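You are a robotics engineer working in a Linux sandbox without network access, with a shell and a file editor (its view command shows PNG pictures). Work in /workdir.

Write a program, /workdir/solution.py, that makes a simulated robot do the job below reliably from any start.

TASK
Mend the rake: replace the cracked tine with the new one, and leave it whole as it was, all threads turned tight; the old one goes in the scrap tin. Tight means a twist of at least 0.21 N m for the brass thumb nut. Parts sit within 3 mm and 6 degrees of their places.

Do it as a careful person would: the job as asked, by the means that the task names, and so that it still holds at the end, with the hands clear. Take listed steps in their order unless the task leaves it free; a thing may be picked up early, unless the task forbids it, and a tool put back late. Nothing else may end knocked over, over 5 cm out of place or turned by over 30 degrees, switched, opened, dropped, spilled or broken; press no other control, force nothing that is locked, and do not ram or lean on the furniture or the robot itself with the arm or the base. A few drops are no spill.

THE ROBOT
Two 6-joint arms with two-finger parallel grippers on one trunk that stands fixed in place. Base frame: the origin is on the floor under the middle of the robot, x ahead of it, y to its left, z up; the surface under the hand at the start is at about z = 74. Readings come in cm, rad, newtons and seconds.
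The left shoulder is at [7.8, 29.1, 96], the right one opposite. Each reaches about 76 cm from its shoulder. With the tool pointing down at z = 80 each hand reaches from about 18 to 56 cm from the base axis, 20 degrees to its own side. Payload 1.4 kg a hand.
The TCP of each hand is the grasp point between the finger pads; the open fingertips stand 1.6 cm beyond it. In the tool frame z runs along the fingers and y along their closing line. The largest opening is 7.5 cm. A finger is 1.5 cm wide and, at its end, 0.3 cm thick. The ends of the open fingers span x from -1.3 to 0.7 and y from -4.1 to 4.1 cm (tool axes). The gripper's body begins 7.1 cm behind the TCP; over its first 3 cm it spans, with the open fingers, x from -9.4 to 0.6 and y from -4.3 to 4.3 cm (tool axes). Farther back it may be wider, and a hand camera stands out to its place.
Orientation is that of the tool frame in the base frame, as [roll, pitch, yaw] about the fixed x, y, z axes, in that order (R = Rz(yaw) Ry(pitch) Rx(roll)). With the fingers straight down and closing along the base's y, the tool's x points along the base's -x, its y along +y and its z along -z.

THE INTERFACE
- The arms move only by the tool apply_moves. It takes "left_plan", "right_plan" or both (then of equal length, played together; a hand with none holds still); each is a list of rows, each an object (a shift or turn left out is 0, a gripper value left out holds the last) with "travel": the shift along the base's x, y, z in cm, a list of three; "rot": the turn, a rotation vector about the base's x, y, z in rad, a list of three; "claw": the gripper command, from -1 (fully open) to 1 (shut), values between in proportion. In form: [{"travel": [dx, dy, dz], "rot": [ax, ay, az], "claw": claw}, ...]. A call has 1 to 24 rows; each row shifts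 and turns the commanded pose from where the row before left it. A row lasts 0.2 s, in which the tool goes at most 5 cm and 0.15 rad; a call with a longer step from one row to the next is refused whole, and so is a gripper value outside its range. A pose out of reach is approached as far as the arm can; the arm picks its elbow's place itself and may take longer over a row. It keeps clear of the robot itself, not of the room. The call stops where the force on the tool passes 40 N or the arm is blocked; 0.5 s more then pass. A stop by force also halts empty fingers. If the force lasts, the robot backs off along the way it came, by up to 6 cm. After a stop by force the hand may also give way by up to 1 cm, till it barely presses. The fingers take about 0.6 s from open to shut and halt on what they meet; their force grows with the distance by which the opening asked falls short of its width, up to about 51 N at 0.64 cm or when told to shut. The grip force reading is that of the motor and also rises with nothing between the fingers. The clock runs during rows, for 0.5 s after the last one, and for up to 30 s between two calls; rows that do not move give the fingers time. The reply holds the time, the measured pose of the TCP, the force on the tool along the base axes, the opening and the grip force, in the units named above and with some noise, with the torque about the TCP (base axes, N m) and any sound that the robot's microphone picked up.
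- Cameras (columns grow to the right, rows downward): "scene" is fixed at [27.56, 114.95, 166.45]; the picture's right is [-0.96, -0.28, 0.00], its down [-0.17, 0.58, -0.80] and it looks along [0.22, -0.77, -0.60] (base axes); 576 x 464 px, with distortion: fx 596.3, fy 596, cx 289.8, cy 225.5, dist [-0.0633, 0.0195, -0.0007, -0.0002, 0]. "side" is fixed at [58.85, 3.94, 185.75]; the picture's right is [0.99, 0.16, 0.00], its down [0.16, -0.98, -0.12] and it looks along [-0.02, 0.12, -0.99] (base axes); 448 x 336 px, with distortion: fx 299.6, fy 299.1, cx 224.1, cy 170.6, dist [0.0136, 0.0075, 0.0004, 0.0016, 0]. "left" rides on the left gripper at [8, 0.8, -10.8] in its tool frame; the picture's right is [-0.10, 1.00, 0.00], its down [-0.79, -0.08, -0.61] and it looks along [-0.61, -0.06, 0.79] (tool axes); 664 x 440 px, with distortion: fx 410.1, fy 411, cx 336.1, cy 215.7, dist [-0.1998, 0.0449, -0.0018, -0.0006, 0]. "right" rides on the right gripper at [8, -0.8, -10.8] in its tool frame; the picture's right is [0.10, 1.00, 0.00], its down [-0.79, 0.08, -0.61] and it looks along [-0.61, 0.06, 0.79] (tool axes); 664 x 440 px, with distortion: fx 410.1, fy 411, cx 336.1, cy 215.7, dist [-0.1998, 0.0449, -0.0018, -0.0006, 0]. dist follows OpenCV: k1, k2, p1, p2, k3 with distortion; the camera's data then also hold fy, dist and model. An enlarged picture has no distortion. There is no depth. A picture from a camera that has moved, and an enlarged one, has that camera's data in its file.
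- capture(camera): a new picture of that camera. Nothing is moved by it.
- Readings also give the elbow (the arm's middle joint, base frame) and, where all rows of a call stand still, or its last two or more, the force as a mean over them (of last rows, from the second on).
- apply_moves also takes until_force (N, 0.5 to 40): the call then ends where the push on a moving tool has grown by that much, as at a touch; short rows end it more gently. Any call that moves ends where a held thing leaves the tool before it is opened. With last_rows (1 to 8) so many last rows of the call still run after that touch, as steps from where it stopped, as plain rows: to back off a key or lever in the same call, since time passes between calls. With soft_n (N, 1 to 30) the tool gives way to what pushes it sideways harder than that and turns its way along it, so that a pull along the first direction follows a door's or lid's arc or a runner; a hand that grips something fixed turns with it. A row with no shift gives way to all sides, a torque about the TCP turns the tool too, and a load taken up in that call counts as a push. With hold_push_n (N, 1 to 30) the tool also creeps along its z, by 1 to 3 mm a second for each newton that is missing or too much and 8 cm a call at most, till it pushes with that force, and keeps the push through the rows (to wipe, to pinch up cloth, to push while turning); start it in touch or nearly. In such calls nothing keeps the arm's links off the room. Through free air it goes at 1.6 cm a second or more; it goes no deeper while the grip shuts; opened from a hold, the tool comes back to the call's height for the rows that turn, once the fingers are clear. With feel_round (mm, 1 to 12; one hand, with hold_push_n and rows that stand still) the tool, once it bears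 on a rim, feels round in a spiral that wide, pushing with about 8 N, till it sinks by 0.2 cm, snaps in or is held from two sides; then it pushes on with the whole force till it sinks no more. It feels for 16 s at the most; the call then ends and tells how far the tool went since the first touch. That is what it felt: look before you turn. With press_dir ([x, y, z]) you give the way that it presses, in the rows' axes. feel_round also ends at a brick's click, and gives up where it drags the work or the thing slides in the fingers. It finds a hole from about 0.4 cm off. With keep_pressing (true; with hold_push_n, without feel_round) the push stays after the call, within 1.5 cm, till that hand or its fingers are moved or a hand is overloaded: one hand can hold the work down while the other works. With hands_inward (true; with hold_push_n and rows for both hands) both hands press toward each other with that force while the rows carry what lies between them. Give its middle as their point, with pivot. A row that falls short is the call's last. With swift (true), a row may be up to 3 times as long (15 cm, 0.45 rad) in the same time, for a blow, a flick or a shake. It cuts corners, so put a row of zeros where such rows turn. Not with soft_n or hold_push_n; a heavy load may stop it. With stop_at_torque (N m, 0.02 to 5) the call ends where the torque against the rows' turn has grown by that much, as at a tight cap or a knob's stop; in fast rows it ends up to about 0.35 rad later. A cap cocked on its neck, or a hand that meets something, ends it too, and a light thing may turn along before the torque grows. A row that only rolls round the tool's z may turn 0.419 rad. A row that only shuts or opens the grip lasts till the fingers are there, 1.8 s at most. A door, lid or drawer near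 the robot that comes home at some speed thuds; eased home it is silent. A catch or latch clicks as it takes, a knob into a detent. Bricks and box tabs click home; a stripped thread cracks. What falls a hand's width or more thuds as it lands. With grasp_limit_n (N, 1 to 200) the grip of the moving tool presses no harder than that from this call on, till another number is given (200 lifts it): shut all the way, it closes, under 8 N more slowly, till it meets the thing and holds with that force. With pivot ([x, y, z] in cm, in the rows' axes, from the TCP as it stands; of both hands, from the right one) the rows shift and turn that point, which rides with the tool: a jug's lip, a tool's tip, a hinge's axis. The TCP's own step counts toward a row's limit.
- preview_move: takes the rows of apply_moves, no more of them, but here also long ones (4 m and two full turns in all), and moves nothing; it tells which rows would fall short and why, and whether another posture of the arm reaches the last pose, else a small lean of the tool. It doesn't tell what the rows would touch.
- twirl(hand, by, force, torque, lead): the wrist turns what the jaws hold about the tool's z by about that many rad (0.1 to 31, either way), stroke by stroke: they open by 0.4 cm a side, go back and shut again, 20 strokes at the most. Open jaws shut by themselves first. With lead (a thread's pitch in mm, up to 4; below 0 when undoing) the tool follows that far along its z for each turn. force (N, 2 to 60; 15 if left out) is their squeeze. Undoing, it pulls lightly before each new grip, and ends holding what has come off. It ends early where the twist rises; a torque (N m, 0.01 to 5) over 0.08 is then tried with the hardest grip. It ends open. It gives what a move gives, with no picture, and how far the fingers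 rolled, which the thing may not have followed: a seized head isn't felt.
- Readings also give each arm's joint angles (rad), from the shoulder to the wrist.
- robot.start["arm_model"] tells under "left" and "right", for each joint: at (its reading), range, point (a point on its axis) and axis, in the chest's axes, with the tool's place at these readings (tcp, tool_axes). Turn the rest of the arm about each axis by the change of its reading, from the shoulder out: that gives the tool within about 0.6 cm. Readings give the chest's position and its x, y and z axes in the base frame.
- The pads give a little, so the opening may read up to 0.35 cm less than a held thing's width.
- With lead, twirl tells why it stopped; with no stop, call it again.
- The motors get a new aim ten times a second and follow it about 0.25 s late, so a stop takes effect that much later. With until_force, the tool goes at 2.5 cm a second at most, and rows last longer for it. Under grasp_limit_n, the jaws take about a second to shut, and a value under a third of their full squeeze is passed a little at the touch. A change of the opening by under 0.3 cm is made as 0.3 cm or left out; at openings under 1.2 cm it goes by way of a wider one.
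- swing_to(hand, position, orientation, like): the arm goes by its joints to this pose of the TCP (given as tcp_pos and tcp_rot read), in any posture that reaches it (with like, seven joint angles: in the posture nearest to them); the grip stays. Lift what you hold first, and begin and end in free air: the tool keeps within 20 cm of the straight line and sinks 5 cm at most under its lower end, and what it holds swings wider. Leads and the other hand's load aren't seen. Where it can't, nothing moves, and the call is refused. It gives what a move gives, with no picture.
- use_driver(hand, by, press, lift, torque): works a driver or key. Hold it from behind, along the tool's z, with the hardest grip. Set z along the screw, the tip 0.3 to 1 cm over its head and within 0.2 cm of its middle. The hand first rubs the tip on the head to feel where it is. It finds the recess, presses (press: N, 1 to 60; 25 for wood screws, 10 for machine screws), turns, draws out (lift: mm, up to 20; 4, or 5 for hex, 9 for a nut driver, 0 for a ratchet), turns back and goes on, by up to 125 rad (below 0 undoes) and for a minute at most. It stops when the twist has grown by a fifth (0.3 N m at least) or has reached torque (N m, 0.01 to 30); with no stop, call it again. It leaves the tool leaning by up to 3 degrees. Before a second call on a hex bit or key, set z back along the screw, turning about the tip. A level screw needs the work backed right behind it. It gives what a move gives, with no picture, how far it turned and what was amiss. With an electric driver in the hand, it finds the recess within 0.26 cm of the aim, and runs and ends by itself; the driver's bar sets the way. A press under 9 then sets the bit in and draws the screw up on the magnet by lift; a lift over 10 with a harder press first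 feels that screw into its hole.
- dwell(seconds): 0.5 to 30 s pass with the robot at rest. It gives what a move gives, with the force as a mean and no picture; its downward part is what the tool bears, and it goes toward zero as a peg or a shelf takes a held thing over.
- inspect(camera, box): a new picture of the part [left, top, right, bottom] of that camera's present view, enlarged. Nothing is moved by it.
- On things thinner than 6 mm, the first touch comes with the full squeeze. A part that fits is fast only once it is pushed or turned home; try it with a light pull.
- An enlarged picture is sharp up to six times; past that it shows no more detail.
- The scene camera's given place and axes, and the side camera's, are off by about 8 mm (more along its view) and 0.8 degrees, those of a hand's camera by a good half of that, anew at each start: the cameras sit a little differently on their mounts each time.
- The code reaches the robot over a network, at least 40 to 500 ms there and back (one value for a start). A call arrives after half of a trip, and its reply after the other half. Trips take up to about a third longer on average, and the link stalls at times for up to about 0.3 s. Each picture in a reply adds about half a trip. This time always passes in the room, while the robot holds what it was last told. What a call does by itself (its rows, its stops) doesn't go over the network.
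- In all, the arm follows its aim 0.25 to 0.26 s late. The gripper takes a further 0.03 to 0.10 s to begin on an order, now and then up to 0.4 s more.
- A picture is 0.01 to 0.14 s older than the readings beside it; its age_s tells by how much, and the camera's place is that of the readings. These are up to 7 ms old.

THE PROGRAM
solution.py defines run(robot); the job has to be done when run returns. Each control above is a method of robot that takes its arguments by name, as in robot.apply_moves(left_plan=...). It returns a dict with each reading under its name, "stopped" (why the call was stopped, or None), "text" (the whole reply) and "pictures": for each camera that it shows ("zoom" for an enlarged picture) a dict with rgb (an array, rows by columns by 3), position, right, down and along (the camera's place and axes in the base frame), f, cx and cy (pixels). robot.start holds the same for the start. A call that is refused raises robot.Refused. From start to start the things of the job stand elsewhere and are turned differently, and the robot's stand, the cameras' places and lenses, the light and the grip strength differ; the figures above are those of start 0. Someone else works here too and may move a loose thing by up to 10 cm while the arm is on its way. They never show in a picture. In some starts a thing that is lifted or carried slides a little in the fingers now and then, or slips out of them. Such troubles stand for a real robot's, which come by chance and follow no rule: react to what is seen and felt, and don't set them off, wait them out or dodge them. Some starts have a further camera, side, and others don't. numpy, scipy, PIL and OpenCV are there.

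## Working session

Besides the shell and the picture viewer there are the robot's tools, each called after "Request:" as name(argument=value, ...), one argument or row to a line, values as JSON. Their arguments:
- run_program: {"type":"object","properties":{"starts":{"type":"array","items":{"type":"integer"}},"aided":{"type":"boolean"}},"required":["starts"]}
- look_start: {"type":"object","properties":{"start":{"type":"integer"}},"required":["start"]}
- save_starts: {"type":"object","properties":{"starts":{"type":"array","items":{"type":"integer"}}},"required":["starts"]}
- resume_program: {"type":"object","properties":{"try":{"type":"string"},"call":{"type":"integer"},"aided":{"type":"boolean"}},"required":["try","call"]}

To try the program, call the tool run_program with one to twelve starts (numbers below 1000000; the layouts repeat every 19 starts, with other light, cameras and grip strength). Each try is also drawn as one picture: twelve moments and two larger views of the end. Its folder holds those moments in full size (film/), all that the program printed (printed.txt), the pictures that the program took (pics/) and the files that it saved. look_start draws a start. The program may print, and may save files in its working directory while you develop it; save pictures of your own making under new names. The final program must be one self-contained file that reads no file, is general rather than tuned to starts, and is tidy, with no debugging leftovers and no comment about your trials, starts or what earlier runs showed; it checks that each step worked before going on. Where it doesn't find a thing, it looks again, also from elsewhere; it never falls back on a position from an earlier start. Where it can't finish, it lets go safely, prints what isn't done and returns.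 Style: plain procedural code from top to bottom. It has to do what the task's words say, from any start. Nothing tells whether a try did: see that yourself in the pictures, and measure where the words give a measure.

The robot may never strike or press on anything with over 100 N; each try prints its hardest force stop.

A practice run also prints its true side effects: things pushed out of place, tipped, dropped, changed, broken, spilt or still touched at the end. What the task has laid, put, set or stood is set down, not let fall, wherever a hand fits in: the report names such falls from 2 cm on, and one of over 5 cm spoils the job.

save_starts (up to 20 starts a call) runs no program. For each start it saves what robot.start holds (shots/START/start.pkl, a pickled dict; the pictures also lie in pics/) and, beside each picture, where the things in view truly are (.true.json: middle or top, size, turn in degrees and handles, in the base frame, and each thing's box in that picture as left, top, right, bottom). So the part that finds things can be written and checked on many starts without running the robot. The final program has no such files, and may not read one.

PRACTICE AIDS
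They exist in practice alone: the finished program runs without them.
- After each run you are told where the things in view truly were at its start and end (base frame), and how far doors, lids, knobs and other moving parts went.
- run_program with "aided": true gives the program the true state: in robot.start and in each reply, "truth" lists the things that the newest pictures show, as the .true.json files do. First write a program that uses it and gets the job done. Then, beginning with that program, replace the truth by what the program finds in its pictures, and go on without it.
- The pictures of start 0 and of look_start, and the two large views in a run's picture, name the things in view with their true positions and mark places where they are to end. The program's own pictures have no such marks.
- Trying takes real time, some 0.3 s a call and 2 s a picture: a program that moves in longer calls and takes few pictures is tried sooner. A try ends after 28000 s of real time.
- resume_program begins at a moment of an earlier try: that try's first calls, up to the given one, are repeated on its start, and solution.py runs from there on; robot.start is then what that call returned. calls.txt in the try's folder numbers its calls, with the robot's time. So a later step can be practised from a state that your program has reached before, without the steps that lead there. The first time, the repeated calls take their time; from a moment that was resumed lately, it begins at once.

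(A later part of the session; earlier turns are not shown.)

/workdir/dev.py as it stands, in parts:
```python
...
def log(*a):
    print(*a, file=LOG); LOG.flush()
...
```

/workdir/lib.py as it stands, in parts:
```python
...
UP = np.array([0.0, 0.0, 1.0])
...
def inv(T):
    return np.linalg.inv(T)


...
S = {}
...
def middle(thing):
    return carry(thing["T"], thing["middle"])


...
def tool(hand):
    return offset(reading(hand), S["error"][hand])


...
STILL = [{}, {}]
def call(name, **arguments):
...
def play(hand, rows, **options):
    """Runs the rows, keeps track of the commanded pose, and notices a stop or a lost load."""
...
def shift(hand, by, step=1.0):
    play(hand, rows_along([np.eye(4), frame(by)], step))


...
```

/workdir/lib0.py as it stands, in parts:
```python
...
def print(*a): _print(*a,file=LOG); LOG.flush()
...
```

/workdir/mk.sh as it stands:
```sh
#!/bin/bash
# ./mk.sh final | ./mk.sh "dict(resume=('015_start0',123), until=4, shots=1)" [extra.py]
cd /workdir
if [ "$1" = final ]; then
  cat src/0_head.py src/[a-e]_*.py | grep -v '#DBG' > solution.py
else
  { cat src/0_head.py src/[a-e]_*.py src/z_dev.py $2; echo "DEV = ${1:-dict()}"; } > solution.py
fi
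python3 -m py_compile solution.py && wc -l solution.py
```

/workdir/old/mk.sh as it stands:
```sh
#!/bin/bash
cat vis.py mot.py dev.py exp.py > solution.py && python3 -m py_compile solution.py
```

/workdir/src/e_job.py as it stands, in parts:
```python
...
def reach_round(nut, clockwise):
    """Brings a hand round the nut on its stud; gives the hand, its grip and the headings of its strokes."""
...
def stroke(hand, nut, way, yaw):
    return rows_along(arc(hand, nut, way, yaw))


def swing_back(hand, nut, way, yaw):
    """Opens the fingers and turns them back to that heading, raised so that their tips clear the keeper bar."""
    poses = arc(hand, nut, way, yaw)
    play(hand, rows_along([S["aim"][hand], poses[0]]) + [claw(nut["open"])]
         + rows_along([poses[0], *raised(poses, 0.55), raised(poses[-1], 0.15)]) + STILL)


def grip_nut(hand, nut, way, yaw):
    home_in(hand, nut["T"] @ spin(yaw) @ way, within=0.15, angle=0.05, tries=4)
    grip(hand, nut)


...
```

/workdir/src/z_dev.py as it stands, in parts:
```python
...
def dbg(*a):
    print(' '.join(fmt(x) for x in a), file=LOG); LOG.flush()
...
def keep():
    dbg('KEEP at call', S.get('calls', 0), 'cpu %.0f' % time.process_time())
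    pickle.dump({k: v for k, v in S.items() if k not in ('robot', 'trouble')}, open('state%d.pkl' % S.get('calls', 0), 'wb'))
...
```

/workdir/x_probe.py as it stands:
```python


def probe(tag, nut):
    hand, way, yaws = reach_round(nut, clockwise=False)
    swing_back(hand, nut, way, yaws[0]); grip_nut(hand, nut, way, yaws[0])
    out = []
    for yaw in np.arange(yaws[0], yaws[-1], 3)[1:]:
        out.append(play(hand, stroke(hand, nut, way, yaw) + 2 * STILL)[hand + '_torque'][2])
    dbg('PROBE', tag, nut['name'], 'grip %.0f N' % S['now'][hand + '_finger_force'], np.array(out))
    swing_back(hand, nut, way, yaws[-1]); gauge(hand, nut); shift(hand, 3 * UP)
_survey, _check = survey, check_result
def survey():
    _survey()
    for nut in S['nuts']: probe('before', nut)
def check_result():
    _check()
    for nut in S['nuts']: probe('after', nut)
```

```bash
cd /workdir
for s in 207 209 212; do echo "=========== $s"; awk '/===== screw the left/{f=1} /===== screw the right/{f=0} f' runs/037_start$s/log.txt | grep -v -E '^ +\[|^     home|^    lower' | tail -22 | cut -c1-260; echo ...; awk '/===== check/{f=1} f' runs/037_start$s/log.txt | grep -E 'gauge|strokes|reached' | cut -c1-260; done
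```

```text
=========== 207
 stroke 13 c779 t1368 [49.86 15.65 80.93] lead [0.18 -0.11 -0.15] F (-6.80 1.20 0.50) Tz 0.08 w 2.84 52N {true [49.5, 15.0, 79.5] yaw -179.0 tilt 0 err [0.00 0.00 0.06] tilt 0 age 11}
   gauge [-0.10 0.01 0.29] {true [49.5, 15.0, 79.4] yaw -155.0 tilt 0 err [0.00 0.00 0.04] tilt 0 age 0}
 stroke 14 c785 t1380 [49.90 15.64 80.84] lead [0.20 -0.11 -0.21] F (-7.20 0.40 -0.20) Tz 0.10 w 2.84 44N {true [49.5, 15.0, 79.4] yaw -155.0 tilt 0 err [0.00 0.00 0.04] tilt 0 age 3}
 stroke 15 c789 t1392 [49.90 15.67 80.81] lead [0.08 -0.11 -0.19] F (-1.10 0.30 -0.60) Tz 0.10 w 2.87 45N {true [49.5, 15.0, 79.4] yaw -155.0 tilt 0 err [0.00 0.00 0.04] tilt 0 age 7}
 stroke 16 c793 t1404 [49.88 15.70 80.87] lead [0.20 -0.12 -0.17] F (-11.20 2.20 1.00) Tz 0.10 w 2.87 44N {true [49.5, 15.0, 79.4] yaw -155.0 tilt 0 err [0.00 0.00 0.04] tilt 0 age 11}
   gauge [-0.08 0.01 0.16] {true [49.5, 15.0, 79.2] yaw -131.0 tilt 0 err [0.00 0.00 0.11] tilt 0 age 0}
 stroke 17 c799 t1416 [49.91 15.77 80.58] lead [0.18 -0.22 -0.10] F (-11.90 2.60 0.00) Tz 0.10 w 2.84 53N {true [49.5, 15.0, 79.2] yaw -131.0 tilt 0 err [0.00 0.00 0.11] tilt 0 age 3}
 stroke 18 c803 t1428 [49.93 15.79 80.53] lead [0.16 -0.25 -0.09] F (-9.60 2.90 0.10) Tz 0.00 w 2.84 44N {true [49.5, 15.0, 79.2] yaw -131.0 tilt 0 err [0.00 0.00 0.11] tilt 0 age 7}
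   call 807 apply_moves stopped in row 5 (left hand): the torque grew by the amount asked; the commanded pose is now the measured one ()
 stroke 19 c807 t1437 [49.34 15.29 80.42] lead [0.00 0.00 0.00] F (0.40 -0.20 -0.40) Tz -0.04 w 2.90 45N {true [49.5, 15.0, 79.2] yaw -131.0 tilt 0 err [0.00 0.00 0.11] tilt 0 age 11}
   gauge [-0.08 -0.01 0.08] {true [49.5, 15.0, 79.2] yaw -26.0 tilt 0 err [0.00 0.00 0.03] tilt 0 age 0}
  tighten c814 t1445 [49.21 15.15 80.39] lead [0.07 0.06 0.06] F (2.00 -2.00 0.60) Tz 0.25 w 2.90 44N 3 0.25
  tighten c815 t1447 [49.23 15.18 80.39] lead [0.05 0.07 0.06] F (-1.20 -1.00 0.70) Tz 0.36 w 2.90 44N -1 0.36
  tighten c816 t1449 [49.28 15.22 80.39] lead [0.00 0.07 0.06] F (-0.80 -0.50 -0.50) Tz 0.29 w 2.90 44N -5 0.36
  tighten c817 t1450 [49.37 15.28 80.40] lead [-0.08 0.06 0.06] F (1.90 -2.20 0.30) Tz 0.18 w 2.87 54N -9 0.36
  tighten c818 t1452 [49.37 15.32 80.40] lead [-0.07 0.06 0.06] F (1.00 -1.30 0.30) Tz 0.14 w 2.84 52N -13 0.36
  tighten c819 t1453 [49.34 15.31 80.40] lead [-0.03 0.10 0.06] F (1.40 -1.30 0.00) Tz 0.33 w 2.84 51N -17 0.36
  tighten c820 t1455 [49.36 15.40 80.41] lead [-0.04 0.05 0.06] F (1.70 -0.90 0.60) Tz 0.40 w 2.84 51N -21 0.40
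  tighten c821 t1456 [49.35 15.38 80.41] lead [-0.01 0.10 0.06] F (-2.30 -0.70 0.50) Tz 0.56 w 2.84 51N -25 0.56
 stroke 20 c821 t1456 [49.35 15.38 80.41] lead [-0.01 0.10 0.06] F (-2.30 -0.70 0.50) Tz 0.56 w 2.84 51N {true [49.5, 15.0, 79.2] yaw -26.0 tilt 0 err [0.00 0.00 0.03] tilt 0 age 11}
   gauge [-0.08 0.00 0.07] {true [49.5, 15.0, 79.1] yaw -35.0 tilt 0 err [0.00 0.00 0.12] tilt 0 age 0}
tight (0.56) 0.07 {true [49.5, 15.0, 79.1] yaw -35.0 tilt 0 err [0.00 0.00 0.12] tilt 0 age 0}
...
strokes right 20 -14 105
reached c1019 t1829 [48.91 -4.89 80.48] lead [-0.02 0.05 0.12] F (0.70 1.00 -0.40) Tz 0.00 w 3.89 0N right nut [0.10 -0.01 0.01] {true [49.5, -5.0, 79.1] yaw -84.0 tilt 0 err [-0.11 0.01 0.08] tilt 1 age 12}
      [194 gauge] share 0.95 n 239 x [0.06 -0.05 -0.02] [0.37 -0.16 0.22]
   gauge [-0.05 -0.04 0.00] {true [49.5, -5.0, 79.1] yaw -84.0 tilt 0 err [0.00 0.00 0.05] tilt 0 age 0}
      [196 gauge] share 0.98 n 246 x [0.02 -0.03 0.02] [-0.02 0.06 -0.63]
   gauge [0.01 -0.03 0.02] {true [49.5, -5.0, 79.2] yaw 29.0 tilt 0 err [0.00 0.00 -0.03] tilt 0 age 0}
strokes left 20 -105 7
reached c1076 t1918 [49.28 15.12 80.57] lead [0.23 -0.03 -0.06] F (-1.70 1.00 1.50) Tz 0.05 w 3.94 0N left nut [0.02 0.01 -0.01] {true [49.5, 15.0, 79.1] yaw -35.0 tilt 0 err [-0.09 0.00 0.14] tilt 1 age 3}
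      [200 gauge] share 0.92 n 233 x [-0.01 0.02 -0.02] [-0.34 0.15 -0.29]
   gauge [-0.10 0.02 0.07] {true [49.5, 15.0, 79.1] yaw -35.0 tilt 0 err [0.00 0.00 0.12] tilt 0 age 0}
      [202 gauge] share 0.94 n 236 x [-0.10 -0.00 0.05] [-0.08 0.36 1.32]
   gauge [-0.10 -0.00 0.12] {true [49.5, 15.0, 79.2] yaw 79.0 tilt 0 err [0.00 0.00 0.07] tilt 0 age 0}
=========== 209
 stroke 9 c684 t1202 [49.70 15.73 80.93] lead [0.29 0.01 -0.13] F (-12.00 2.30 -0.10) Tz -0.02 w 2.86 44N {true [49.5, 15.0, 79.6] yaw 156.0 tilt 0 err [0.00 -0.00 0.03] tilt 0 age 7}
 stroke 10 c688 t1213 [49.70 15.67 80.94] lead [0.16 0.14 -0.25] F (3.70 -0.10 -0.90) Tz 0.00 w 2.82 50N {true [49.5, 15.0, 79.6] yaw 156.0 tilt 0 err [0.00 -0.00 0.03] tilt 0 age 11}
   gauge [-0.09 -0.01 0.39] {true [49.5, 15.0, 79.5] yaw -179.0 tilt 0 err [0.00 -0.00 0.04] tilt 0 age 0}
 stroke 11 c694 t1225 [49.75 15.85 80.90] lead [0.18 -0.02 -0.25] F (-9.90 1.70 0.10) Tz 0.08 w 2.89 44N {true [49.5, 15.0, 79.5] yaw -179.0 tilt 0 err [0.00 -0.00 0.04] tilt 0 age 3}
 stroke 12 c698 t1236 [49.72 15.73 80.93] lead [0.18 0.12 -0.28] F (-11.50 1.70 0.40) Tz 0.08 w 2.89 41N {true [49.5, 15.0, 79.5] yaw -179.0 tilt 0 err [0.00 -0.00 0.04] tilt 0 age 7}
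 stroke 13 c702 t1247 [49.73 15.85 80.95] lead [0.20 -0.05 -0.29] F (-5.70 1.70 1.10) Tz 0.07 w 2.82 51N {true [49.5, 15.0, 79.5] yaw -179.0 tilt 0 err [0.00 -0.00 0.04] tilt 0 age 11}
   gauge [-0.06 -0.00 0.25] {true [49.5, 15.0, 79.4] yaw -154.0 tilt 0 err [0.00 -0.00 0.00] tilt 0 age 0}
 stroke 14 c708 t1259 [49.71 15.79 80.78] lead [0.16 0.03 -0.33] F (-7.60 2.80 0.80) Tz 0.06 w 2.86 42N {true [49.5, 15.0, 79.4] yaw -154.0 tilt 0 err [0.00 -0.00 0.00] tilt 0 age 3}
 stroke 15 c712 t1270 [49.72 15.85 80.76] lead [0.15 -0.06 -0.29] F (-6.20 1.40 -0.10) Tz 0.07 w 2.89 42N {true [49.5, 15.0, 79.4] yaw -154.0 tilt 0 err [0.00 -0.00 0.00] tilt 0 age 7}
 stroke 16 c716 t1282 [49.75 15.87 80.76] lead [0.14 -0.06 -0.24] F (-4.20 1.10 1.20) Tz 0.01 w 2.89 50N {true [49.5, 15.0, 79.4] yaw -154.0 tilt 0 err [0.00 -0.00 0.00] tilt 0 age 11}
   gauge [-0.08 -0.01 0.16] {true [49.5, 15.0, 79.2] yaw -131.0 tilt 0 err [0.00 -0.00 0.11] tilt 0 age 0}
 stroke 17 c722 t1294 [49.76 15.86 80.73] lead [0.17 -0.03 -0.29] F (-10.10 2.50 0.80) Tz 0.12 w 2.82 50N {true [49.5, 15.0, 79.2] yaw -131.0 tilt 0 err [0.00 -0.00 0.11] tilt 0 age 3}
 stroke 18 c726 t1306 [49.74 15.87 80.62] lead [0.21 -0.06 -0.14] F (-10.80 3.20 -1.00) Tz 0.12 w 2.86 42N {true [49.5, 15.0, 79.2] yaw -131.0 tilt 0 err [0.00 -0.00 0.11] tilt 0 age 7}
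   call 730 apply_moves stopped in row 6 (left hand): the torque grew by the amount asked; the commanded pose is now the measured one ()
 stroke 19 c730 t1316 [49.34 15.71 80.64] lead [0.00 0.00 0.00] F (0.40 -0.30 0.00) Tz -0.05 w 2.89 43N {true [49.5, 15.0, 79.2] yaw -131.0 tilt 0 err [0.00 -0.00 0.11] tilt 0 age 11}
   gauge [-0.04 0.05 0.03] {true [49.5, 15.0, 79.1] yaw -34.0 tilt 0 err [0.00 -0.00 0.08] tilt 0 age 0}
  tighten c736 t1324 [49.24 15.32 80.52] lead [0.00 -0.06 -0.14] F (1.30 -0.80 1.40) Tz 0.25 w 2.86 44N 3 0.25
  tighten c737 t1325 [49.23 15.35 80.52] lead [0.01 -0.05 -0.15] F (1.10 -1.50 1.80) Tz 0.34 w 2.86 44N -1 0.34
  tighten c738 t1327 [49.24 15.42 80.53] lead [0.00 -0.08 -0.16] F (0.60 -1.80 2.30) Tz 0.47 w 2.86 44N -5 0.47
 stroke 20 c738 t1327 [49.24 15.42 80.53] lead [0.00 -0.08 -0.16] F (0.60 -1.80 2.30) Tz 0.47 w 2.86 44N {true [49.5, 15.0, 79.1] yaw -34.0 tilt 0 err [0.00 -0.00 0.08] tilt 0 age 5}
   gauge [-0.05 0.03 0.02] {true [49.5, 15.0, 79.1] yaw -43.0 tilt 0 err [0.00 -0.00 0.07] tilt 0 age 0}
tight (0.47) 0.02 {true [49.5, 15.0, 79.1] yaw -43.0 tilt 0 err [0.00 -0.00 0.07] tilt 0 age 0}
...
strokes right 20 -14 105
reached c954 t1726 [49.18 -4.69 80.58] lead [0.04 0.06 0.28] F (-0.40 -0.20 -1.30) Tz -0.01 w 3.91 0N right nut [0.03 0.01 -0.04] {true [49.5, -5.0, 79.1] yaw -90.0 tilt 0 err [-0.08 0.00 0.13] tilt 0 age 12}
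      [178 gauge] share 0.94 n 240 x [0.00 -0.01 -0.03] [-0.11 0.27 -0.23]
   gauge [-0.08 -0.00 0.05] {true [49.5, -5.0, 79.1] yaw -90.0 tilt 0 err [-0.00 0.00 0.10] tilt 0 age 0}
      [180 gauge] share 0.90 n 211 x [0.03 -0.05 0.01] [-0.26 0.11 -0.72]
   gauge [0.03 -0.06 0.06] {true [49.5, -5.0, 79.2] yaw 27.0 tilt 0 err [-0.00 0.00 0.01] tilt 0 age 0}
strokes left 20 -105 7
reached c1012 t1816 [49.20 15.37 80.44] lead [0.18 0.04 -0.14] F (-1.30 0.50 0.10) Tz 0.04 w 3.84 0N left nut [-0.01 -0.03 0.04] {true [49.5, 15.0, 79.1] yaw -43.0 tilt 0 err [-0.03 0.05 0.06] tilt 0 age 3}
      [184 gauge] share 0.93 n 239 x [-0.02 0.01 0.00] [-0.35 0.12 0.18]
   gauge [-0.05 0.05 0.01] {true [49.5, 15.0, 79.1] yaw -43.0 tilt 0 err [0.00 -0.00 0.06] tilt 0 age 0}
      [186 gauge] share 0.92 n 232 x [-0.04 0.04 0.03] [-0.47 0.35 -0.24]
   gauge [-0.05 0.03 0.04] {true [49.5, 15.0, 79.2] yaw 51.0 tilt 0 err [0.00 -0.00 -0.01] tilt 0 age 0}
=========== 212
 stroke 12 c691 t1275 [49.86 15.19 80.83] lead [0.06 0.09 -0.20] F (-2.70 1.20 2.20) Tz 0.09 w 2.83 51N {true [49.5, 15.0, 79.4] yaw 139.0 tilt 0 err [0.00 0.00 0.11] tilt 0 age 7}
 stroke 13 c695 t1287 [49.88 15.34 80.79] lead [0.06 -0.08 -0.12] F (-3.40 0.50 -0.60) Tz 0.04 w 2.84 42N {true [49.5, 15.0, 79.4] yaw 139.0 tilt 0 err [0.00 0.00 0.11] tilt 0 age 11}
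   gauge [-0.09 0.00 0.25] {true [49.5, 15.0, 79.3] yaw 145.0 tilt 0 err [0.00 0.00 0.10] tilt 0 age 0}
 stroke 14 c701 t1300 [49.84 15.25 80.76] lead [0.02 0.04 -0.22] F (-9.00 2.10 0.80) Tz 0.06 w 2.84 41N {true [49.5, 15.0, 79.3] yaw 145.0 tilt 0 err [0.00 0.00 0.10] tilt 0 age 3}
 stroke 15 c705 t1312 [49.89 15.39 80.78] lead [-0.03 -0.21 -0.18] F (-8.30 2.50 0.00) Tz 0.07 w 2.84 41N {true [49.5, 15.0, 79.3] yaw 145.0 tilt 0 err [0.00 0.00 0.10] tilt 0 age 7}
 stroke 16 c709 t1325 [49.87 15.35 80.76] lead [0.03 -0.11 -0.19] F (-6.60 1.60 0.00) Tz 0.06 w 2.83 50N {true [49.5, 15.0, 79.3] yaw 145.0 tilt 0 err [0.00 0.00 0.10] tilt 0 age 11}
   gauge [-0.10 0.00 0.11] {true [49.5, 15.0, 79.2] yaw 146.0 tilt 0 err [0.00 0.00 0.06] tilt 0 age 0}
 stroke 17 c715 t1338 [49.85 15.27 80.66] lead [-0.07 -0.11 -0.23] F (-8.80 2.30 0.00) Tz 0.08 w 2.84 42N {true [49.5, 15.0, 79.2] yaw 146.0 tilt 0 err [0.00 0.00 0.06] tilt 0 age 3}
   call 719 apply_moves stopped in row 4 (left hand): the torque grew by the amount asked; the commanded pose is now the measured one ()
 stroke 18 c719 t1347 [49.19 14.94 80.66] lead [0.00 0.00 0.00] F (-0.40 -0.20 1.00) Tz -0.06 w 2.86 41N {true [49.5, 15.0, 79.2] yaw 146.0 tilt 0 err [0.00 0.00 0.06] tilt 0 age 7}
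   gauge [-0.09 -0.01 0.08] {true [49.5, 15.0, 79.2] yaw 3.0 tilt 0 err [0.00 0.00 0.03] tilt 0 age 0}
  tighten c725 t1354 [49.21 14.70 80.60] lead [-0.16 0.06 -0.25] F (1.90 -2.20 1.10) Tz 0.26 w 2.89 43N 3 0.26
  tighten c726 t1356 [49.25 14.77 80.58] lead [-0.20 0.02 -0.23] F (0.50 -0.60 1.20) Tz 0.34 w 2.89 43N -1 0.34
  tighten c727 t1358 [49.35 14.82 80.59] lead [-0.30 0.01 -0.25] F (0.40 -0.80 1.70) Tz 0.26 w 2.89 43N -5 0.34
  tighten c728 t1359 [49.41 14.83 80.59] lead [-0.35 0.05 -0.26] F (1.80 -0.50 1.00) Tz 0.24 w 2.87 43N -9 0.34
  tighten c729 t1361 [49.47 14.92 80.57] lead [-0.40 -0.00 -0.25] F (0.20 -0.80 0.30) Tz 0.16 w 2.86 40N -13 0.34
  tighten c730 t1362 [49.49 14.91 80.56] lead [-0.41 0.05 -0.24] F (-0.20 -1.20 0.40) Tz 0.33 w 2.82 50N -17 0.34
  tighten c731 t1364 [49.55 14.88 80.58] lead [-0.46 0.11 -0.26] F (-1.20 -0.20 -0.10) Tz 0.42 w 2.81 50N -21 0.42
  tighten c732 t1366 [49.59 14.88 80.59] lead [-0.48 0.14 -0.27] F (0.40 -1.10 0.30) Tz 0.47 w 2.82 49N -25 0.47
 stroke 19 c732 t1366 [49.59 14.88 80.59] lead [-0.48 0.14 -0.27] F (0.40 -1.10 0.30) Tz 0.47 w 2.82 49N {true [49.5, 15.0, 79.2] yaw 3.0 tilt 0 err [0.00 0.00 0.03] tilt 0 age 10}
   gauge [-0.08 -0.00 0.07] {true [49.5, 15.0, 79.1] yaw -4.0 tilt 0 err [0.00 0.00 0.12] tilt 0 age 0}
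tight (0.47) 0.07 {true [49.5, 15.0, 79.1] yaw -4.0 tilt 0 err [0.00 0.00 0.12] tilt 0 age 0}
...
strokes right 20 -7 105
reached c920 t1747 [48.64 -5.23 80.59] lead [0.11 0.07 0.10] F (-2.00 -0.80 -0.60) Tz -0.01 w 3.90 0N right nut [-0.01 -0.04 -0.08] {true [49.5, -5.0, 79.1] yaw -136.0 tilt 0 err [-0.05 -0.03 0.09] tilt 0 age 7}
      [177 gauge] share 0.96 n 241 x [0.00 0.00 -0.02] [-0.09 0.34 -0.09]
   gauge [-0.06 -0.03 0.02] {true [49.5, -5.0, 79.1] yaw -136.0 tilt 0 err [-0.00 -0.00 0.07] tilt 0 age 0}
      [179 gauge] share 0.96 n 243 x [0.02 -0.06 0.05] [-0.08 -0.03 -0.55]
   gauge [0.02 -0.06 0.07] {true [49.5, -5.0, 79.2] yaw -32.0 tilt 0 err [-0.00 -0.00 0.02] tilt 0 age 0}
strokes left 20 -112 7
reached c978 t1838 [48.97 14.81 80.49] lead [-0.02 0.04 0.03] F (1.20 -0.90 -0.40) Tz 0.00 w 3.92 0N left nut [0.05 -0.03 0.06] {true [49.5, 15.0, 79.1] yaw -4.0 tilt 0 err [-0.09 0.00 0.13] tilt 0 age 6}
      [183 gauge] share 0.94 n 238 x [-0.02 0.01 -0.01] [-0.22 0.10 -0.29]
   gauge [-0.10 0.02 0.08] {true [49.5, 15.0, 79.1] yaw -4.0 tilt 0 err [0.00 0.00 0.13] tilt 0 age 0}
      [185 gauge] share 0.92 n 231 x [-0.08 -0.01 0.03] [0.07 -0.26 0.81]
   gauge [-0.07 -0.01 0.11] {true [49.5, 15.0, 79.2] yaw 110.0 tilt 0 err [0.00 0.00 0.06] tilt 0 age 0}
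```

```bash
cd /workdir && cat > x_curve.py <<'E'


def true_yaw(hand, nut):
    r = call('inspect', camera=hand, box=[300, 150, 380, 230])
    ts = [t for t in r['truth'] if t['name'] == 'brass thumb nut']
    r = call('capture', camera=hand) if not ts else r
    ts = [t for t in r['truth'] if t['name'] == 'brass thumb nut']
    return min(ts, key=lambda t: np.linalg.norm(np.array(t['centre']) - middle(nut)))['yaw']
def heading_now(hand, nut, way):
    turn = inv(nut['T']) @ tool(hand) @ inv(way)
    return np.degrees(np.arctan2(turn[1, 0], turn[0, 0]))
def walk(tag, hand, nut, way, yaws):
    for yaw in yaws:
        r = play(hand, stroke(hand, nut, way, yaw) + 2 * STILL)
        dbg('W', tag, nut['name'].split()[0], hand, float(yaw), heading_now(hand, nut, way), true_yaw(hand, nut), *r[hand + '_torque'], *r[hand + '_contact_force'], r[hand + '_grip_width'], r[hand + '_finger_force'])
def curve(nut):
    hand, way, yaws = reach_round(nut, clockwise=True)
    y0 = yaws[0] - 42
    swing_back(hand, nut, way, y0)
    dbg('W0', true_yaw(hand, nut))
    grip_nut(hand, nut, way, y0)
    walk('grip', hand, nut, way, [y0])
    walk('undo1', hand, nut, way, np.arange(y0 + 2, yaws[0] + 1, 2))
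    walk('do', hand, nut, way, np.arange(yaws[0] - 2, yaws[0] - 85, -2))
    walk('undo2', hand, nut, way, np.arange(yaws[0] - 82, yaws[0] - 20, 2))
    swing_back(hand, nut, way, yaws[0] - 20); shift(hand, 3 * UP)
_survey = survey
def survey():
    _survey()
    for nut in S['nuts'][::-1]: curve(nut)
E
./mk.sh "dict(shots=0, until=1)" x_curve.py
```

```text
1879 solution.py
```

Request:
run_program(
  starts=[207,212,9],
  aided=true,
)

```text
start 207: the program ran to its end; ended at 435 s after 448 calls; force stops 0; side effects: none; picture: runs/038_start207/film.png
truly, at the start (base frame, cm): tine middle [49.5, 10.6, 79.8], turned -90.0 degrees; tine middle [49.5, 7.8, 79.8], turned -90.0 degrees; tine middle [49.5, 5.0, 79.8], turned -90.0 degrees; tine middle [35.6, -14.9, 78.8], turned -75.0 degrees; tine middle [49.5, -0.6, 79.8], turned -90.0 degrees; keeper bar middle [49.5, 5.0, 77.9], turned -90.0 degrees; brass thumb nut middle [49.5, 15.0, 79.1], turned -90.0 degrees; brass thumb nut middle [49.5, -5.0, 79.1], turned -90.0 degrees; cracked tine middle [49.5, 2.2, 79.8], turned -90.0 degrees; rake scrap top [58.5, -21.0, 74.4], turned -90.0 degrees; tine block middle [37.5, -22.1, 75.0], turned -75.0 degrees; bar rest middle [48.5, 35.0, 74.7], turned -90.0 degrees; scrap tin middle [58.5, -21.0, 75.5], turned -90.0 degrees
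truly, at the end (base frame, cm): tine middle [49.5, 10.6, 79.8], turned -90.0 degrees; tine middle [49.5, 7.8, 79.8], turned -90.0 degrees; tine middle [49.5, 5.0, 79.8], turned -90.0 degrees; tine middle [35.6, -14.9, 78.8], turned -75.0 degrees; tine middle [49.5, -0.6, 79.8], turned -90.0 degrees; keeper bar middle [49.5, 5.0, 77.9], turned -90.0 degrees; brass thumb nut middle [49.5, 15.0, 79.2], turned -61.0 degrees; brass thumb nut middle [49.5, -5.0, 79.2], turned -54.0 degrees; cracked tine middle [49.5, 2.2, 79.8], turned -90.0 degrees; rake scrap top [58.5, -21.0, 74.4], turned -90.0 degrees; tine block middle [37.5, -22.1, 75.0], turned -75.0 degrees; bar rest middle [48.5, 35.0, 74.7], turned -90.0 degrees; scrap tin middle [58.5, -21.0, 75.5], turned -90.0 degrees

start 212: the program ran to its end; ended at 448 s after 445 calls; force stops 0; side effects: none; picture: runs/038_start212/film.png
truly, at the start (base frame, cm): tine middle [49.5, 10.6, 79.8], turned -90.0 degrees; tine middle [49.5, 7.8, 79.8], turned -90.0 degrees; tine middle [49.5, 5.0, 79.8], turned -90.0 degrees; tine middle [42.1, -14.1, 78.8], turned -85.0 degrees; tine middle [49.5, -0.6, 79.8], turned -90.0 degrees; keeper bar middle [49.5, 5.0, 77.9], turned -90.0 degrees; brass thumb nut middle [49.5, 15.0, 79.1], turned -90.0 degrees; brass thumb nut middle [49.5, -5.0, 79.1], turned -90.0 degrees; cracked tine middle [49.5, 2.2, 79.8], turned -90.0 degrees; rake scrap top [58.5, -21.0, 74.4], turned -90.0 degrees; tine block middle [42.8, -21.5, 75.0], turned -85.0 degrees; bar rest middle [48.5, 35.0, 74.7], turned -90.0 degrees; scrap tin middle [58.5, -21.0, 75.5], turned -90.0 degrees
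truly, at the end (base frame, cm): tine middle [49.5, 10.6, 79.8], turned -90.0 degrees; tine middle [49.5, 7.8, 79.8], turned -90.0 degrees; tine middle [49.5, 5.0, 79.8], turned -90.0 degrees; tine middle [42.1, -14.1, 78.8], turned -85.0 degrees; tine middle [49.5, -0.6, 79.8], turned -90.0 degrees; keeper bar middle [49.5, 5.0, 77.9], turned -90.0 degrees; brass thumb nut middle [49.5, 15.0, 79.2], turned -62.0 degrees; brass thumb nut middle [49.5, -5.0, 79.2], turned -47.0 degrees; cracked tine middle [49.5, 2.2, 79.8], turned -90.0 degrees; rake scrap top [58.5, -21.0, 74.4], turned -90.0 degrees; bar rest middle [48.5, 35.0, 74.7], turned -90.0 degrees; tine block middle [42.8, -21.5, 75.0], turned -85.0 degrees; scrap tin middle [58.5, -21.0, 75.5], turned -90.0 degrees

start 9: the program ran to its end; ended at 446 s after 452 calls; force stops 0; side effects: none; picture: runs/038_start9/film.png
truly, at the start (base frame, cm): tine middle [49.5, 0.6, 79.8], turned -90.0 degrees; tine middle [49.5, -2.2, 79.8], turned -90.0 degrees; tine middle [49.5, -5.0, 79.8], turned -90.0 degrees; tine middle [41.0, -26.2, 78.8], turned -120.0 degrees; tine middle [49.5, -10.6, 79.8], turned -90.0 degrees; keeper bar middle [49.5, -5.0, 77.9], turned -90.0 degrees; brass thumb nut middle [49.5, 5.0, 79.1], turned -90.0 degrees; brass thumb nut middle [49.5, -15.0, 79.1], turned -90.0 degrees; cracked tine middle [49.5, -7.8, 79.8], turned -90.0 degrees; rake scrap top [58.5, -31.0, 74.4], turned -90.0 degrees; tine block middle [37.2, -32.7, 75.0], turned -120.0 degrees; bar rest middle [48.5, 25.0, 74.7], turned -90.0 degrees; scrap tin middle [58.5, -31.0, 75.5], turned -90.0 degrees
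truly, at the end (base frame, cm): tine middle [49.5, 0.6, 79.8], turned -90.0 degrees; tine middle [49.5, -2.2, 79.8], turned -90.0 degrees; tine middle [49.5, -5.0, 79.8], turned -90.0 degrees; tine middle [41.0, -26.2, 78.8], turned -120.0 degrees; tine middle [49.5, -10.6, 79.8], turned -90.0 degrees; keeper bar middle [49.5, -5.0, 77.9], turned -90.0 degrees; brass thumb nut middle [49.5, 5.0, 79.2], turned -55.0 degrees; brass thumb nut middle [49.5, -15.0, 79.2], turned -55.0 degrees; cracked tine middle [49.5, -7.8, 79.8], turned -90.0 degrees; rake scrap top [58.5, -31.0, 74.4], turned -90.0 degrees; tine block middle [37.2, -32.7, 75.0], turned -120.0 degrees; bar rest middle [48.5, 25.0, 74.7], turned -90.0 degrees; scrap tin middle [58.5, -31.0, 75.5], turned -90.0 degrees
```

```bash
cd /workdir && ./mk.sh final; python3 -c "import matplotlib; print(matplotlib.__version__)"; cat > pl.py <<'E'
import sys, numpy as np, cv2
def panel(series, xr, yr, title, w=520, h=330, xs=10, ys=0.1):
    im=np.full((h,w,3),255,np.uint8)
    P=lambda x,y:(int(35+(x-xr[0])/(xr[1]-xr[0])*(w-45)),int(h-20-(y-yr[0])/(yr[1]-yr[0])*(h-40)))
    for x in np.arange(np.ceil(xr[0]/xs)*xs,xr[1]+1e-6,xs):
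        cv2.line(im,P(x,yr[0]),P(x,yr[1]),(225,225,225)); cv2.putText(im,'%g'%x,(P(x,0)[0]-12,h-5),0,.35,(0,0,0))
    for y in np.arange(np.ceil(yr[0]/ys)*ys,yr[1]+1e-6,ys):
        cv2.line(im,P(xr[0],y),P(xr[1],y),(225,225,225) if abs(y)>1e-6 else (120,120,120)); cv2.putText(im,'%.1f'%y,(2,P(0,y)[1]+4),0,.35,(0,0,0))
    for (x,y),c in zip(series,[(0,150,0),(0,0,220),(220,0,0),(0,150,220),(200,0,200),(100,100,0)]):
        pts=[P(a,b) for a,b in zip(x,y)]
        for a,b in zip(pts,pts[1:]): cv2.line(im,a,b,c,1,cv2.LINE_AA)
        for a in pts: cv2.circle(im,a,2,c,-1)
    cv2.putText(im,title,(40,14),0,.45,(0,0,0))
    return im
if __name__=='__main__':
    rows=[]
    for d in sys.argv[1:]:
        L=[l.split() for l in open('runs/%s/log.txt'%d) if l.startswith('W ')]
        row=[]
        for nut in('left','right'):
            ser=[];ser2=[]
            for tag in('undo1','do','undo2'):
                A=np.array([l[4:] for l in L if l[1]==tag and l[2]==nut],float)
                ser.append((A[:,2],A[:,5])); ser2.append((A[:,0],A[:,5]))
            hand=[l[3] for l in L if l[2]==nut][0]
            row.append(panel(ser,(-130,-40),(-.7,.9),'%s %s nut (%s hand): Tz vs true yaw'%(d,nut,hand),w=420))
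            x=np.concatenate([s[0] for s in ser2])
            row.append(panel(ser2,(x.min(),x.max()),(-.7,.9),'vs commanded heading',w=420))
        rows.append(np.hstack(row))
    cv2.imwrite('v/a.png',np.vstack(rows))
E
python3 pl.py 038_start207 038_start212 038_start9; grep -E "^W0|^W grip" runs/038_*/log.txt
```

```text
1686 solution.py
runs/038_start207/log.txt:W0 -90.00
runs/038_start207/log.txt:W grip left left -35.00 -34.81 -90.00 0.04 -0.10 -0.02 -2.80 0.60 0.30 2.90 48.20
runs/038_start207/log.txt:W0 -90.00
runs/038_start207/log.txt:W grip right right 63.00 62.83 -90.00 0.04 0.09 0.03 -2.20 -1.80 0.50 2.90 48.40
runs/038_start212/log.txt:W0 -90.00
runs/038_start212/log.txt:W grip left left -35.00 -34.76 -90.00 -0.01 -0.02 -0.02 -1.90 0.40 0.80 2.89 44.80
runs/038_start212/log.txt:W0 -90.00
runs/038_start212/log.txt:W grip right right 70.00 69.92 -90.00 -0.12 -0.10 -0.02 0.00 0.50 0.90 2.86 43.70
runs/038_start9/log.txt:W0 -90.00
runs/038_start9/log.txt:W grip left left -28.00 -27.46 -90.00 0.01 0.09 0.02 1.90 -0.40 1.50 2.89 47.70
runs/038_start9/log.txt:W0 -90.00
runs/038_start9/log.txt:W grip right right 63.00 62.70 -90.00 -0.02 0.02 -0.02 -1.50 0.20 0.80 2.89 47.60Traceback (most recent call last):
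  File "<string>", line 1, in <module>
    import matplotlib; print(matplotlib.__version__)
    ^^^^^^^^^^^^^^^^^
ModuleNotFoundError: No module named 'matplotlib'
```

View /workdir/v/a.png

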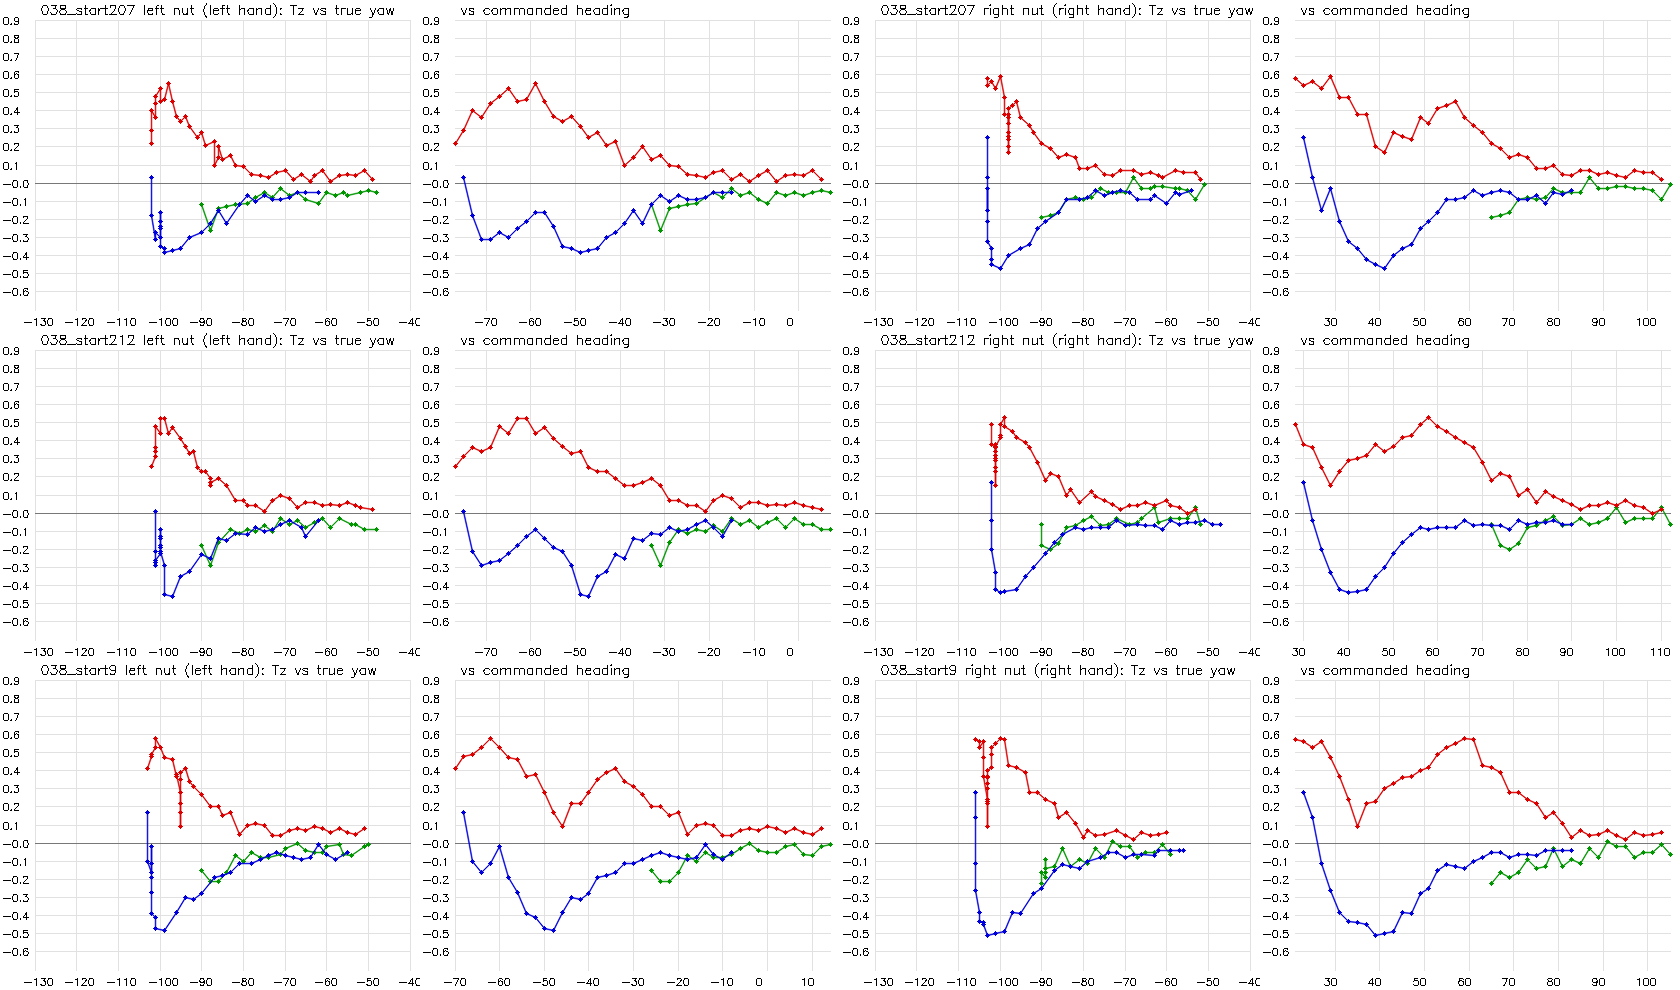

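```bash
cd /workdir && python3 - <<'E'
s=open('x_curve.py').read()
s=s[:s.index('def curve(nut):')]+'''def walk_tight(tag, nut):
    hand, way, yaws = reach_round(nut, clockwise=True)
    swing_back(hand, nut, way, yaws[0])
    dbg('W0', tag, true_yaw(hand, nut))
    grip_nut(hand, nut, way, yaws[0])
    for yaw in np.arange(yaws[0], yaws[-1], -2.5):
        walk(tag, hand, nut, way, [yaw])
        if S['now'][hand + '_torque'][2] > 0.47: break
    swing_back(hand, nut, way, yaw); shift(hand, 3 * UP)
def slacken(nut):
    hand, way, yaws = reach_round(nut, clockwise=False)
    swing_back(hand, nut, way, yaws[0]); grip_nut(hand, nut, way, yaws[0])
    play(hand, stroke(hand, nut, way, yaws[0] + 45) + STILL)
    swing_back(hand, nut, way, yaws[0] + 45); shift(hand, 3 * UP)
_survey = survey
def survey():
    _survey()
    right, left = S['nuts']
    slacken(right); slacken(left)
    walk_tight('a', left)
    for _ in range(12): call('dwell', seconds=30)
    walk_tight('b', left)
    walk_tight('c', right)
    walk_tight('d', left)
    walk_tight('e', right)
'''
open('x_pair.py','w').write(s)
E
./mk.sh "dict(shots=0, until=1)" x_pair.py
```

```text
1889 solution.py
```

Request:
run_program(
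  starts=[207,212],
  aided=true,
)

```text
start 207: the program ran to its end; ended at 754 s after 333 calls; force stops 0; side effects: none; picture: runs/039_start207/film.png
truly, at the start (base frame, cm): tine middle [49.5, 10.6, 79.8], turned -90.0 degrees; tine middle [49.5, 7.8, 79.8], turned -90.0 degrees; tine middle [49.5, 5.0, 79.8], turned -90.0 degrees; tine middle [35.6, -14.9, 78.8], turned -75.0 degrees; tine middle [49.5, -0.6, 79.8], turned -90.0 degrees; keeper bar middle [49.5, 5.0, 77.9], turned -90.0 degrees; brass thumb nut middle [49.5, 15.0, 79.1], turned -90.0 degrees; brass thumb nut middle [49.5, -5.0, 79.1], turned -90.0 degrees; cracked tine middle [49.5, 2.2, 79.8], turned -90.0 degrees; rake scrap top [58.5, -21.0, 74.4], turned -90.0 degrees; tine block middle [37.5, -22.1, 75.0], turned -75.0 degrees; bar rest middle [48.5, 35.0, 74.7], turned -90.0 degrees; scrap tin middle [58.5, -21.0, 75.5], turned -90.0 degrees
truly, at the end (base frame, cm): tine middle [49.5, 10.6, 79.8], turned -90.0 degrees; tine middle [49.5, 7.8, 79.8], turned -90.0 degrees; tine middle [49.5, 5.0, 79.8], turned -90.0 degrees; tine middle [35.6, -14.9, 78.8], turned -75.0 degrees; tine middle [49.5, -0.6, 79.8], turned -90.0 degrees; keeper bar middle [49.5, 5.0, 77.9], turned -90.0 degrees; brass thumb nut middle [49.5, 15.0, 79.1], turned -101.0 degrees; brass thumb nut middle [49.5, -5.0, 79.1], turned -99.0 degrees; cracked tine middle [49.5, 2.2, 79.8], turned -90.0 degrees; rake scrap top [58.5, -21.0, 74.4], turned -90.0 degrees; tine block middle [37.5, -22.1, 75.0], turned -75.0 degrees; bar rest middle [48.5, 35.0, 74.7], turned -90.0 degrees; scrap tin middle [58.5, -21.0, 75.5], turned -90.0 degrees

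start 212: the program ran to its end; ended at 781 s after 351 calls; force stops 0; side effects: none; picture: runs/039_start212/film.png
truly, at the start (base frame, cm): tine middle [49.5, 10.6, 79.8], turned -90.0 degrees; tine middle [49.5, 7.8, 79.8], turned -90.0 degrees; tine middle [49.5, 5.0, 79.8], turned -90.0 degrees; tine middle [42.1, -14.1, 78.8], turned -85.0 degrees; tine middle [49.5, -0.6, 79.8], turned -90.0 degrees; keeper bar middle [49.5, 5.0, 77.9], turned -90.0 degrees; brass thumb nut middle [49.5, 15.0, 79.1], turned -90.0 degrees; brass thumb nut middle [49.5, -5.0, 79.1], turned -90.0 degrees; cracked tine middle [49.5, 2.2, 79.8], turned -90.0 degrees; rake scrap top [58.5, -21.0, 74.4], turned -90.0 degrees; tine block middle [42.8, -21.5, 75.0], turned -85.0 degrees; bar rest middle [48.5, 35.0, 74.7], turned -90.0 degrees; scrap tin middle [58.5, -21.0, 75.5], turned -90.0 degrees
truly, at the end (base frame, cm): tine middle [49.5, 10.6, 79.8], turned -90.0 degrees; tine middle [49.5, 7.8, 79.8], turned -90.0 degrees; tine middle [49.5, 5.0, 79.8], turned -90.0 degrees; tine middle [42.1, -14.1, 78.8], turned -85.0 degrees; tine middle [49.5, -0.6, 79.8], turned -90.0 degrees; keeper bar middle [49.5, 5.0, 77.9], turned -90.0 degrees; brass thumb nut middle [49.5, 15.0, 79.1], turned -101.0 degrees; brass thumb nut middle [49.5, -5.0, 79.1], turned -102.0 degrees; cracked tine middle [49.5, 2.2, 79.8], turned -90.0 degrees; rake scrap top [58.5, -21.0, 74.4], turned -90.0 degrees; bar rest middle [48.5, 35.0, 74.7], turned -90.0 degrees; tine block middle [42.8, -21.5, 75.0], turned -85.0 degrees; scrap tin middle [58.5, -21.0, 75.5], turned -90.0 degrees
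```

```bash
cd /workdir && ./mk.sh final; cat > walks.py <<'E'
import sys
for d in sys.argv[1:]:
    print('==',d)
    last=None
    for l in open('runs/%s/log.txt'%d):
        l=l.split()
        if l and l[0]=='W':
            if (l[1],l[2])!=last: print('\n ',l[1],l[2],end=': '); last=(l[1],l[2])
            print('%d:%.2f'%(float(l[6]),float(l[9])),end=' ')
    print()
E
python3 walks.py 039_start207 039_start212
```

```text
1686 solution.py
== 039_start207

  a left: -45:-0.02 -47:0.05 -50:0.03 -52:0.06 -54:0.01 -57:0.06 -59:0.03 -61:0.04 -64:0.06 -67:0.05 -69:0.07 -72:0.05 -74:0.01 -77:0.05 -79:0.07 -81:0.13 -84:0.12 -86:0.14 -86:0.19 -88:0.23 -90:0.24 -91:0.30 -92:0.30 -94:0.37 -96:0.37 -97:0.38 -98:0.44 -100:0.59 
  b left: -100:-0.02 -100:0.27 -100:0.38 -101:0.51 
  c right: -46:-0.04 -47:0.01 -50:0.04 -52:0.02 -55:0.00 -57:0.09 -60:0.09 -62:0.10 -65:0.08 -67:0.04 -70:0.10 -73:0.03 -75:0.10 -77:0.03 -79:0.12 -82:0.07 -84:0.14 -86:0.17 -88:0.23 -90:0.30 -91:0.27 -91:0.24 -91:0.24 -91:0.19 -91:0.13 -92:0.33 -93:0.33 -94:0.43 -96:0.42 -98:0.50 
  d left: -101:-0.02 -101:0.28 -101:0.35 -101:0.49 
  e right: -98:0.03 -98:0.15 -98:0.11 -98:0.27 -98:0.32 -99:0.47 -99:0.53 
== 039_start212

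  a left: -50:0.01 -52:0.02 -54:0.04 -57:0.09 -59:0.05 -62:0.02 -64:0.08 -67:0.07 -69:0.03 -72:0.05 -74:0.04 -77:0.03 -79:0.06 -81:0.08 -84:0.08 -86:0.17 -88:0.19 -89:0.23 -89:0.21 -89:0.17 -89:0.16 -91:0.25 -92:0.34 -94:0.32 -95:0.36 -96:0.42 -98:0.44 -99:0.52 
  b left: -99:-0.04 -99:0.29 -100:0.33 -100:0.52 
  c right: -47:-0.03 -49:0.05 -51:0.03 -53:0.05 -56:0.04 -58:0.10 -61:0.04 -63:0.11 -67:0.06 -69:0.05 -71:0.04 -74:0.04 -76:0.04 -78:0.08 -81:0.08 -83:0.15 -85:0.14 -88:0.24 -90:0.28 -92:0.32 -92:0.25 -92:0.24 -92:0.20 -92:0.19 -92:0.20 -92:0.28 -93:0.31 -95:0.40 -96:0.41 -97:0.50 
  d left: -100:0.00 -100:0.17 -100:0.36 -100:0.46 -101:0.56 
  e right: -97:-0.03 -97:0.14 -97:0.06 -97:0.18 -97:0.33 -98:0.43 -99:0.43 -100:0.45 -100:0.42 -100:0.38 -101:0.39 -101:0.36 -101:0.24 -101:0.24 -101:0.25 -101:0.09 -101:0.24 -101:0.33 -101:0.39 -102:0.48 
```

```bash
cd /workdir && python3 - <<'E'
s=open('x_pair.py').read()
s=s[:s.index('def slacken(nut):')]+'''_put_nut_on, _check = put_nut_on, check_result
def put_nut_on(nut):
    _put_nut_on(nut)
    keep()
    if nut is S['nuts'][1]: walk_tight('first', nut)
def check_result():
    _check()
    right, left = S['nuts']
    walk_tight('a', left)
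    walk_tight('b', right)
    walk_tight('c', left)
    walk_tight('d', right)
'''
open('x_full.py','w').write(s)
E
./mk.sh "dict(shots=0)" x_full.py
```

```text
1885 solution.py
```

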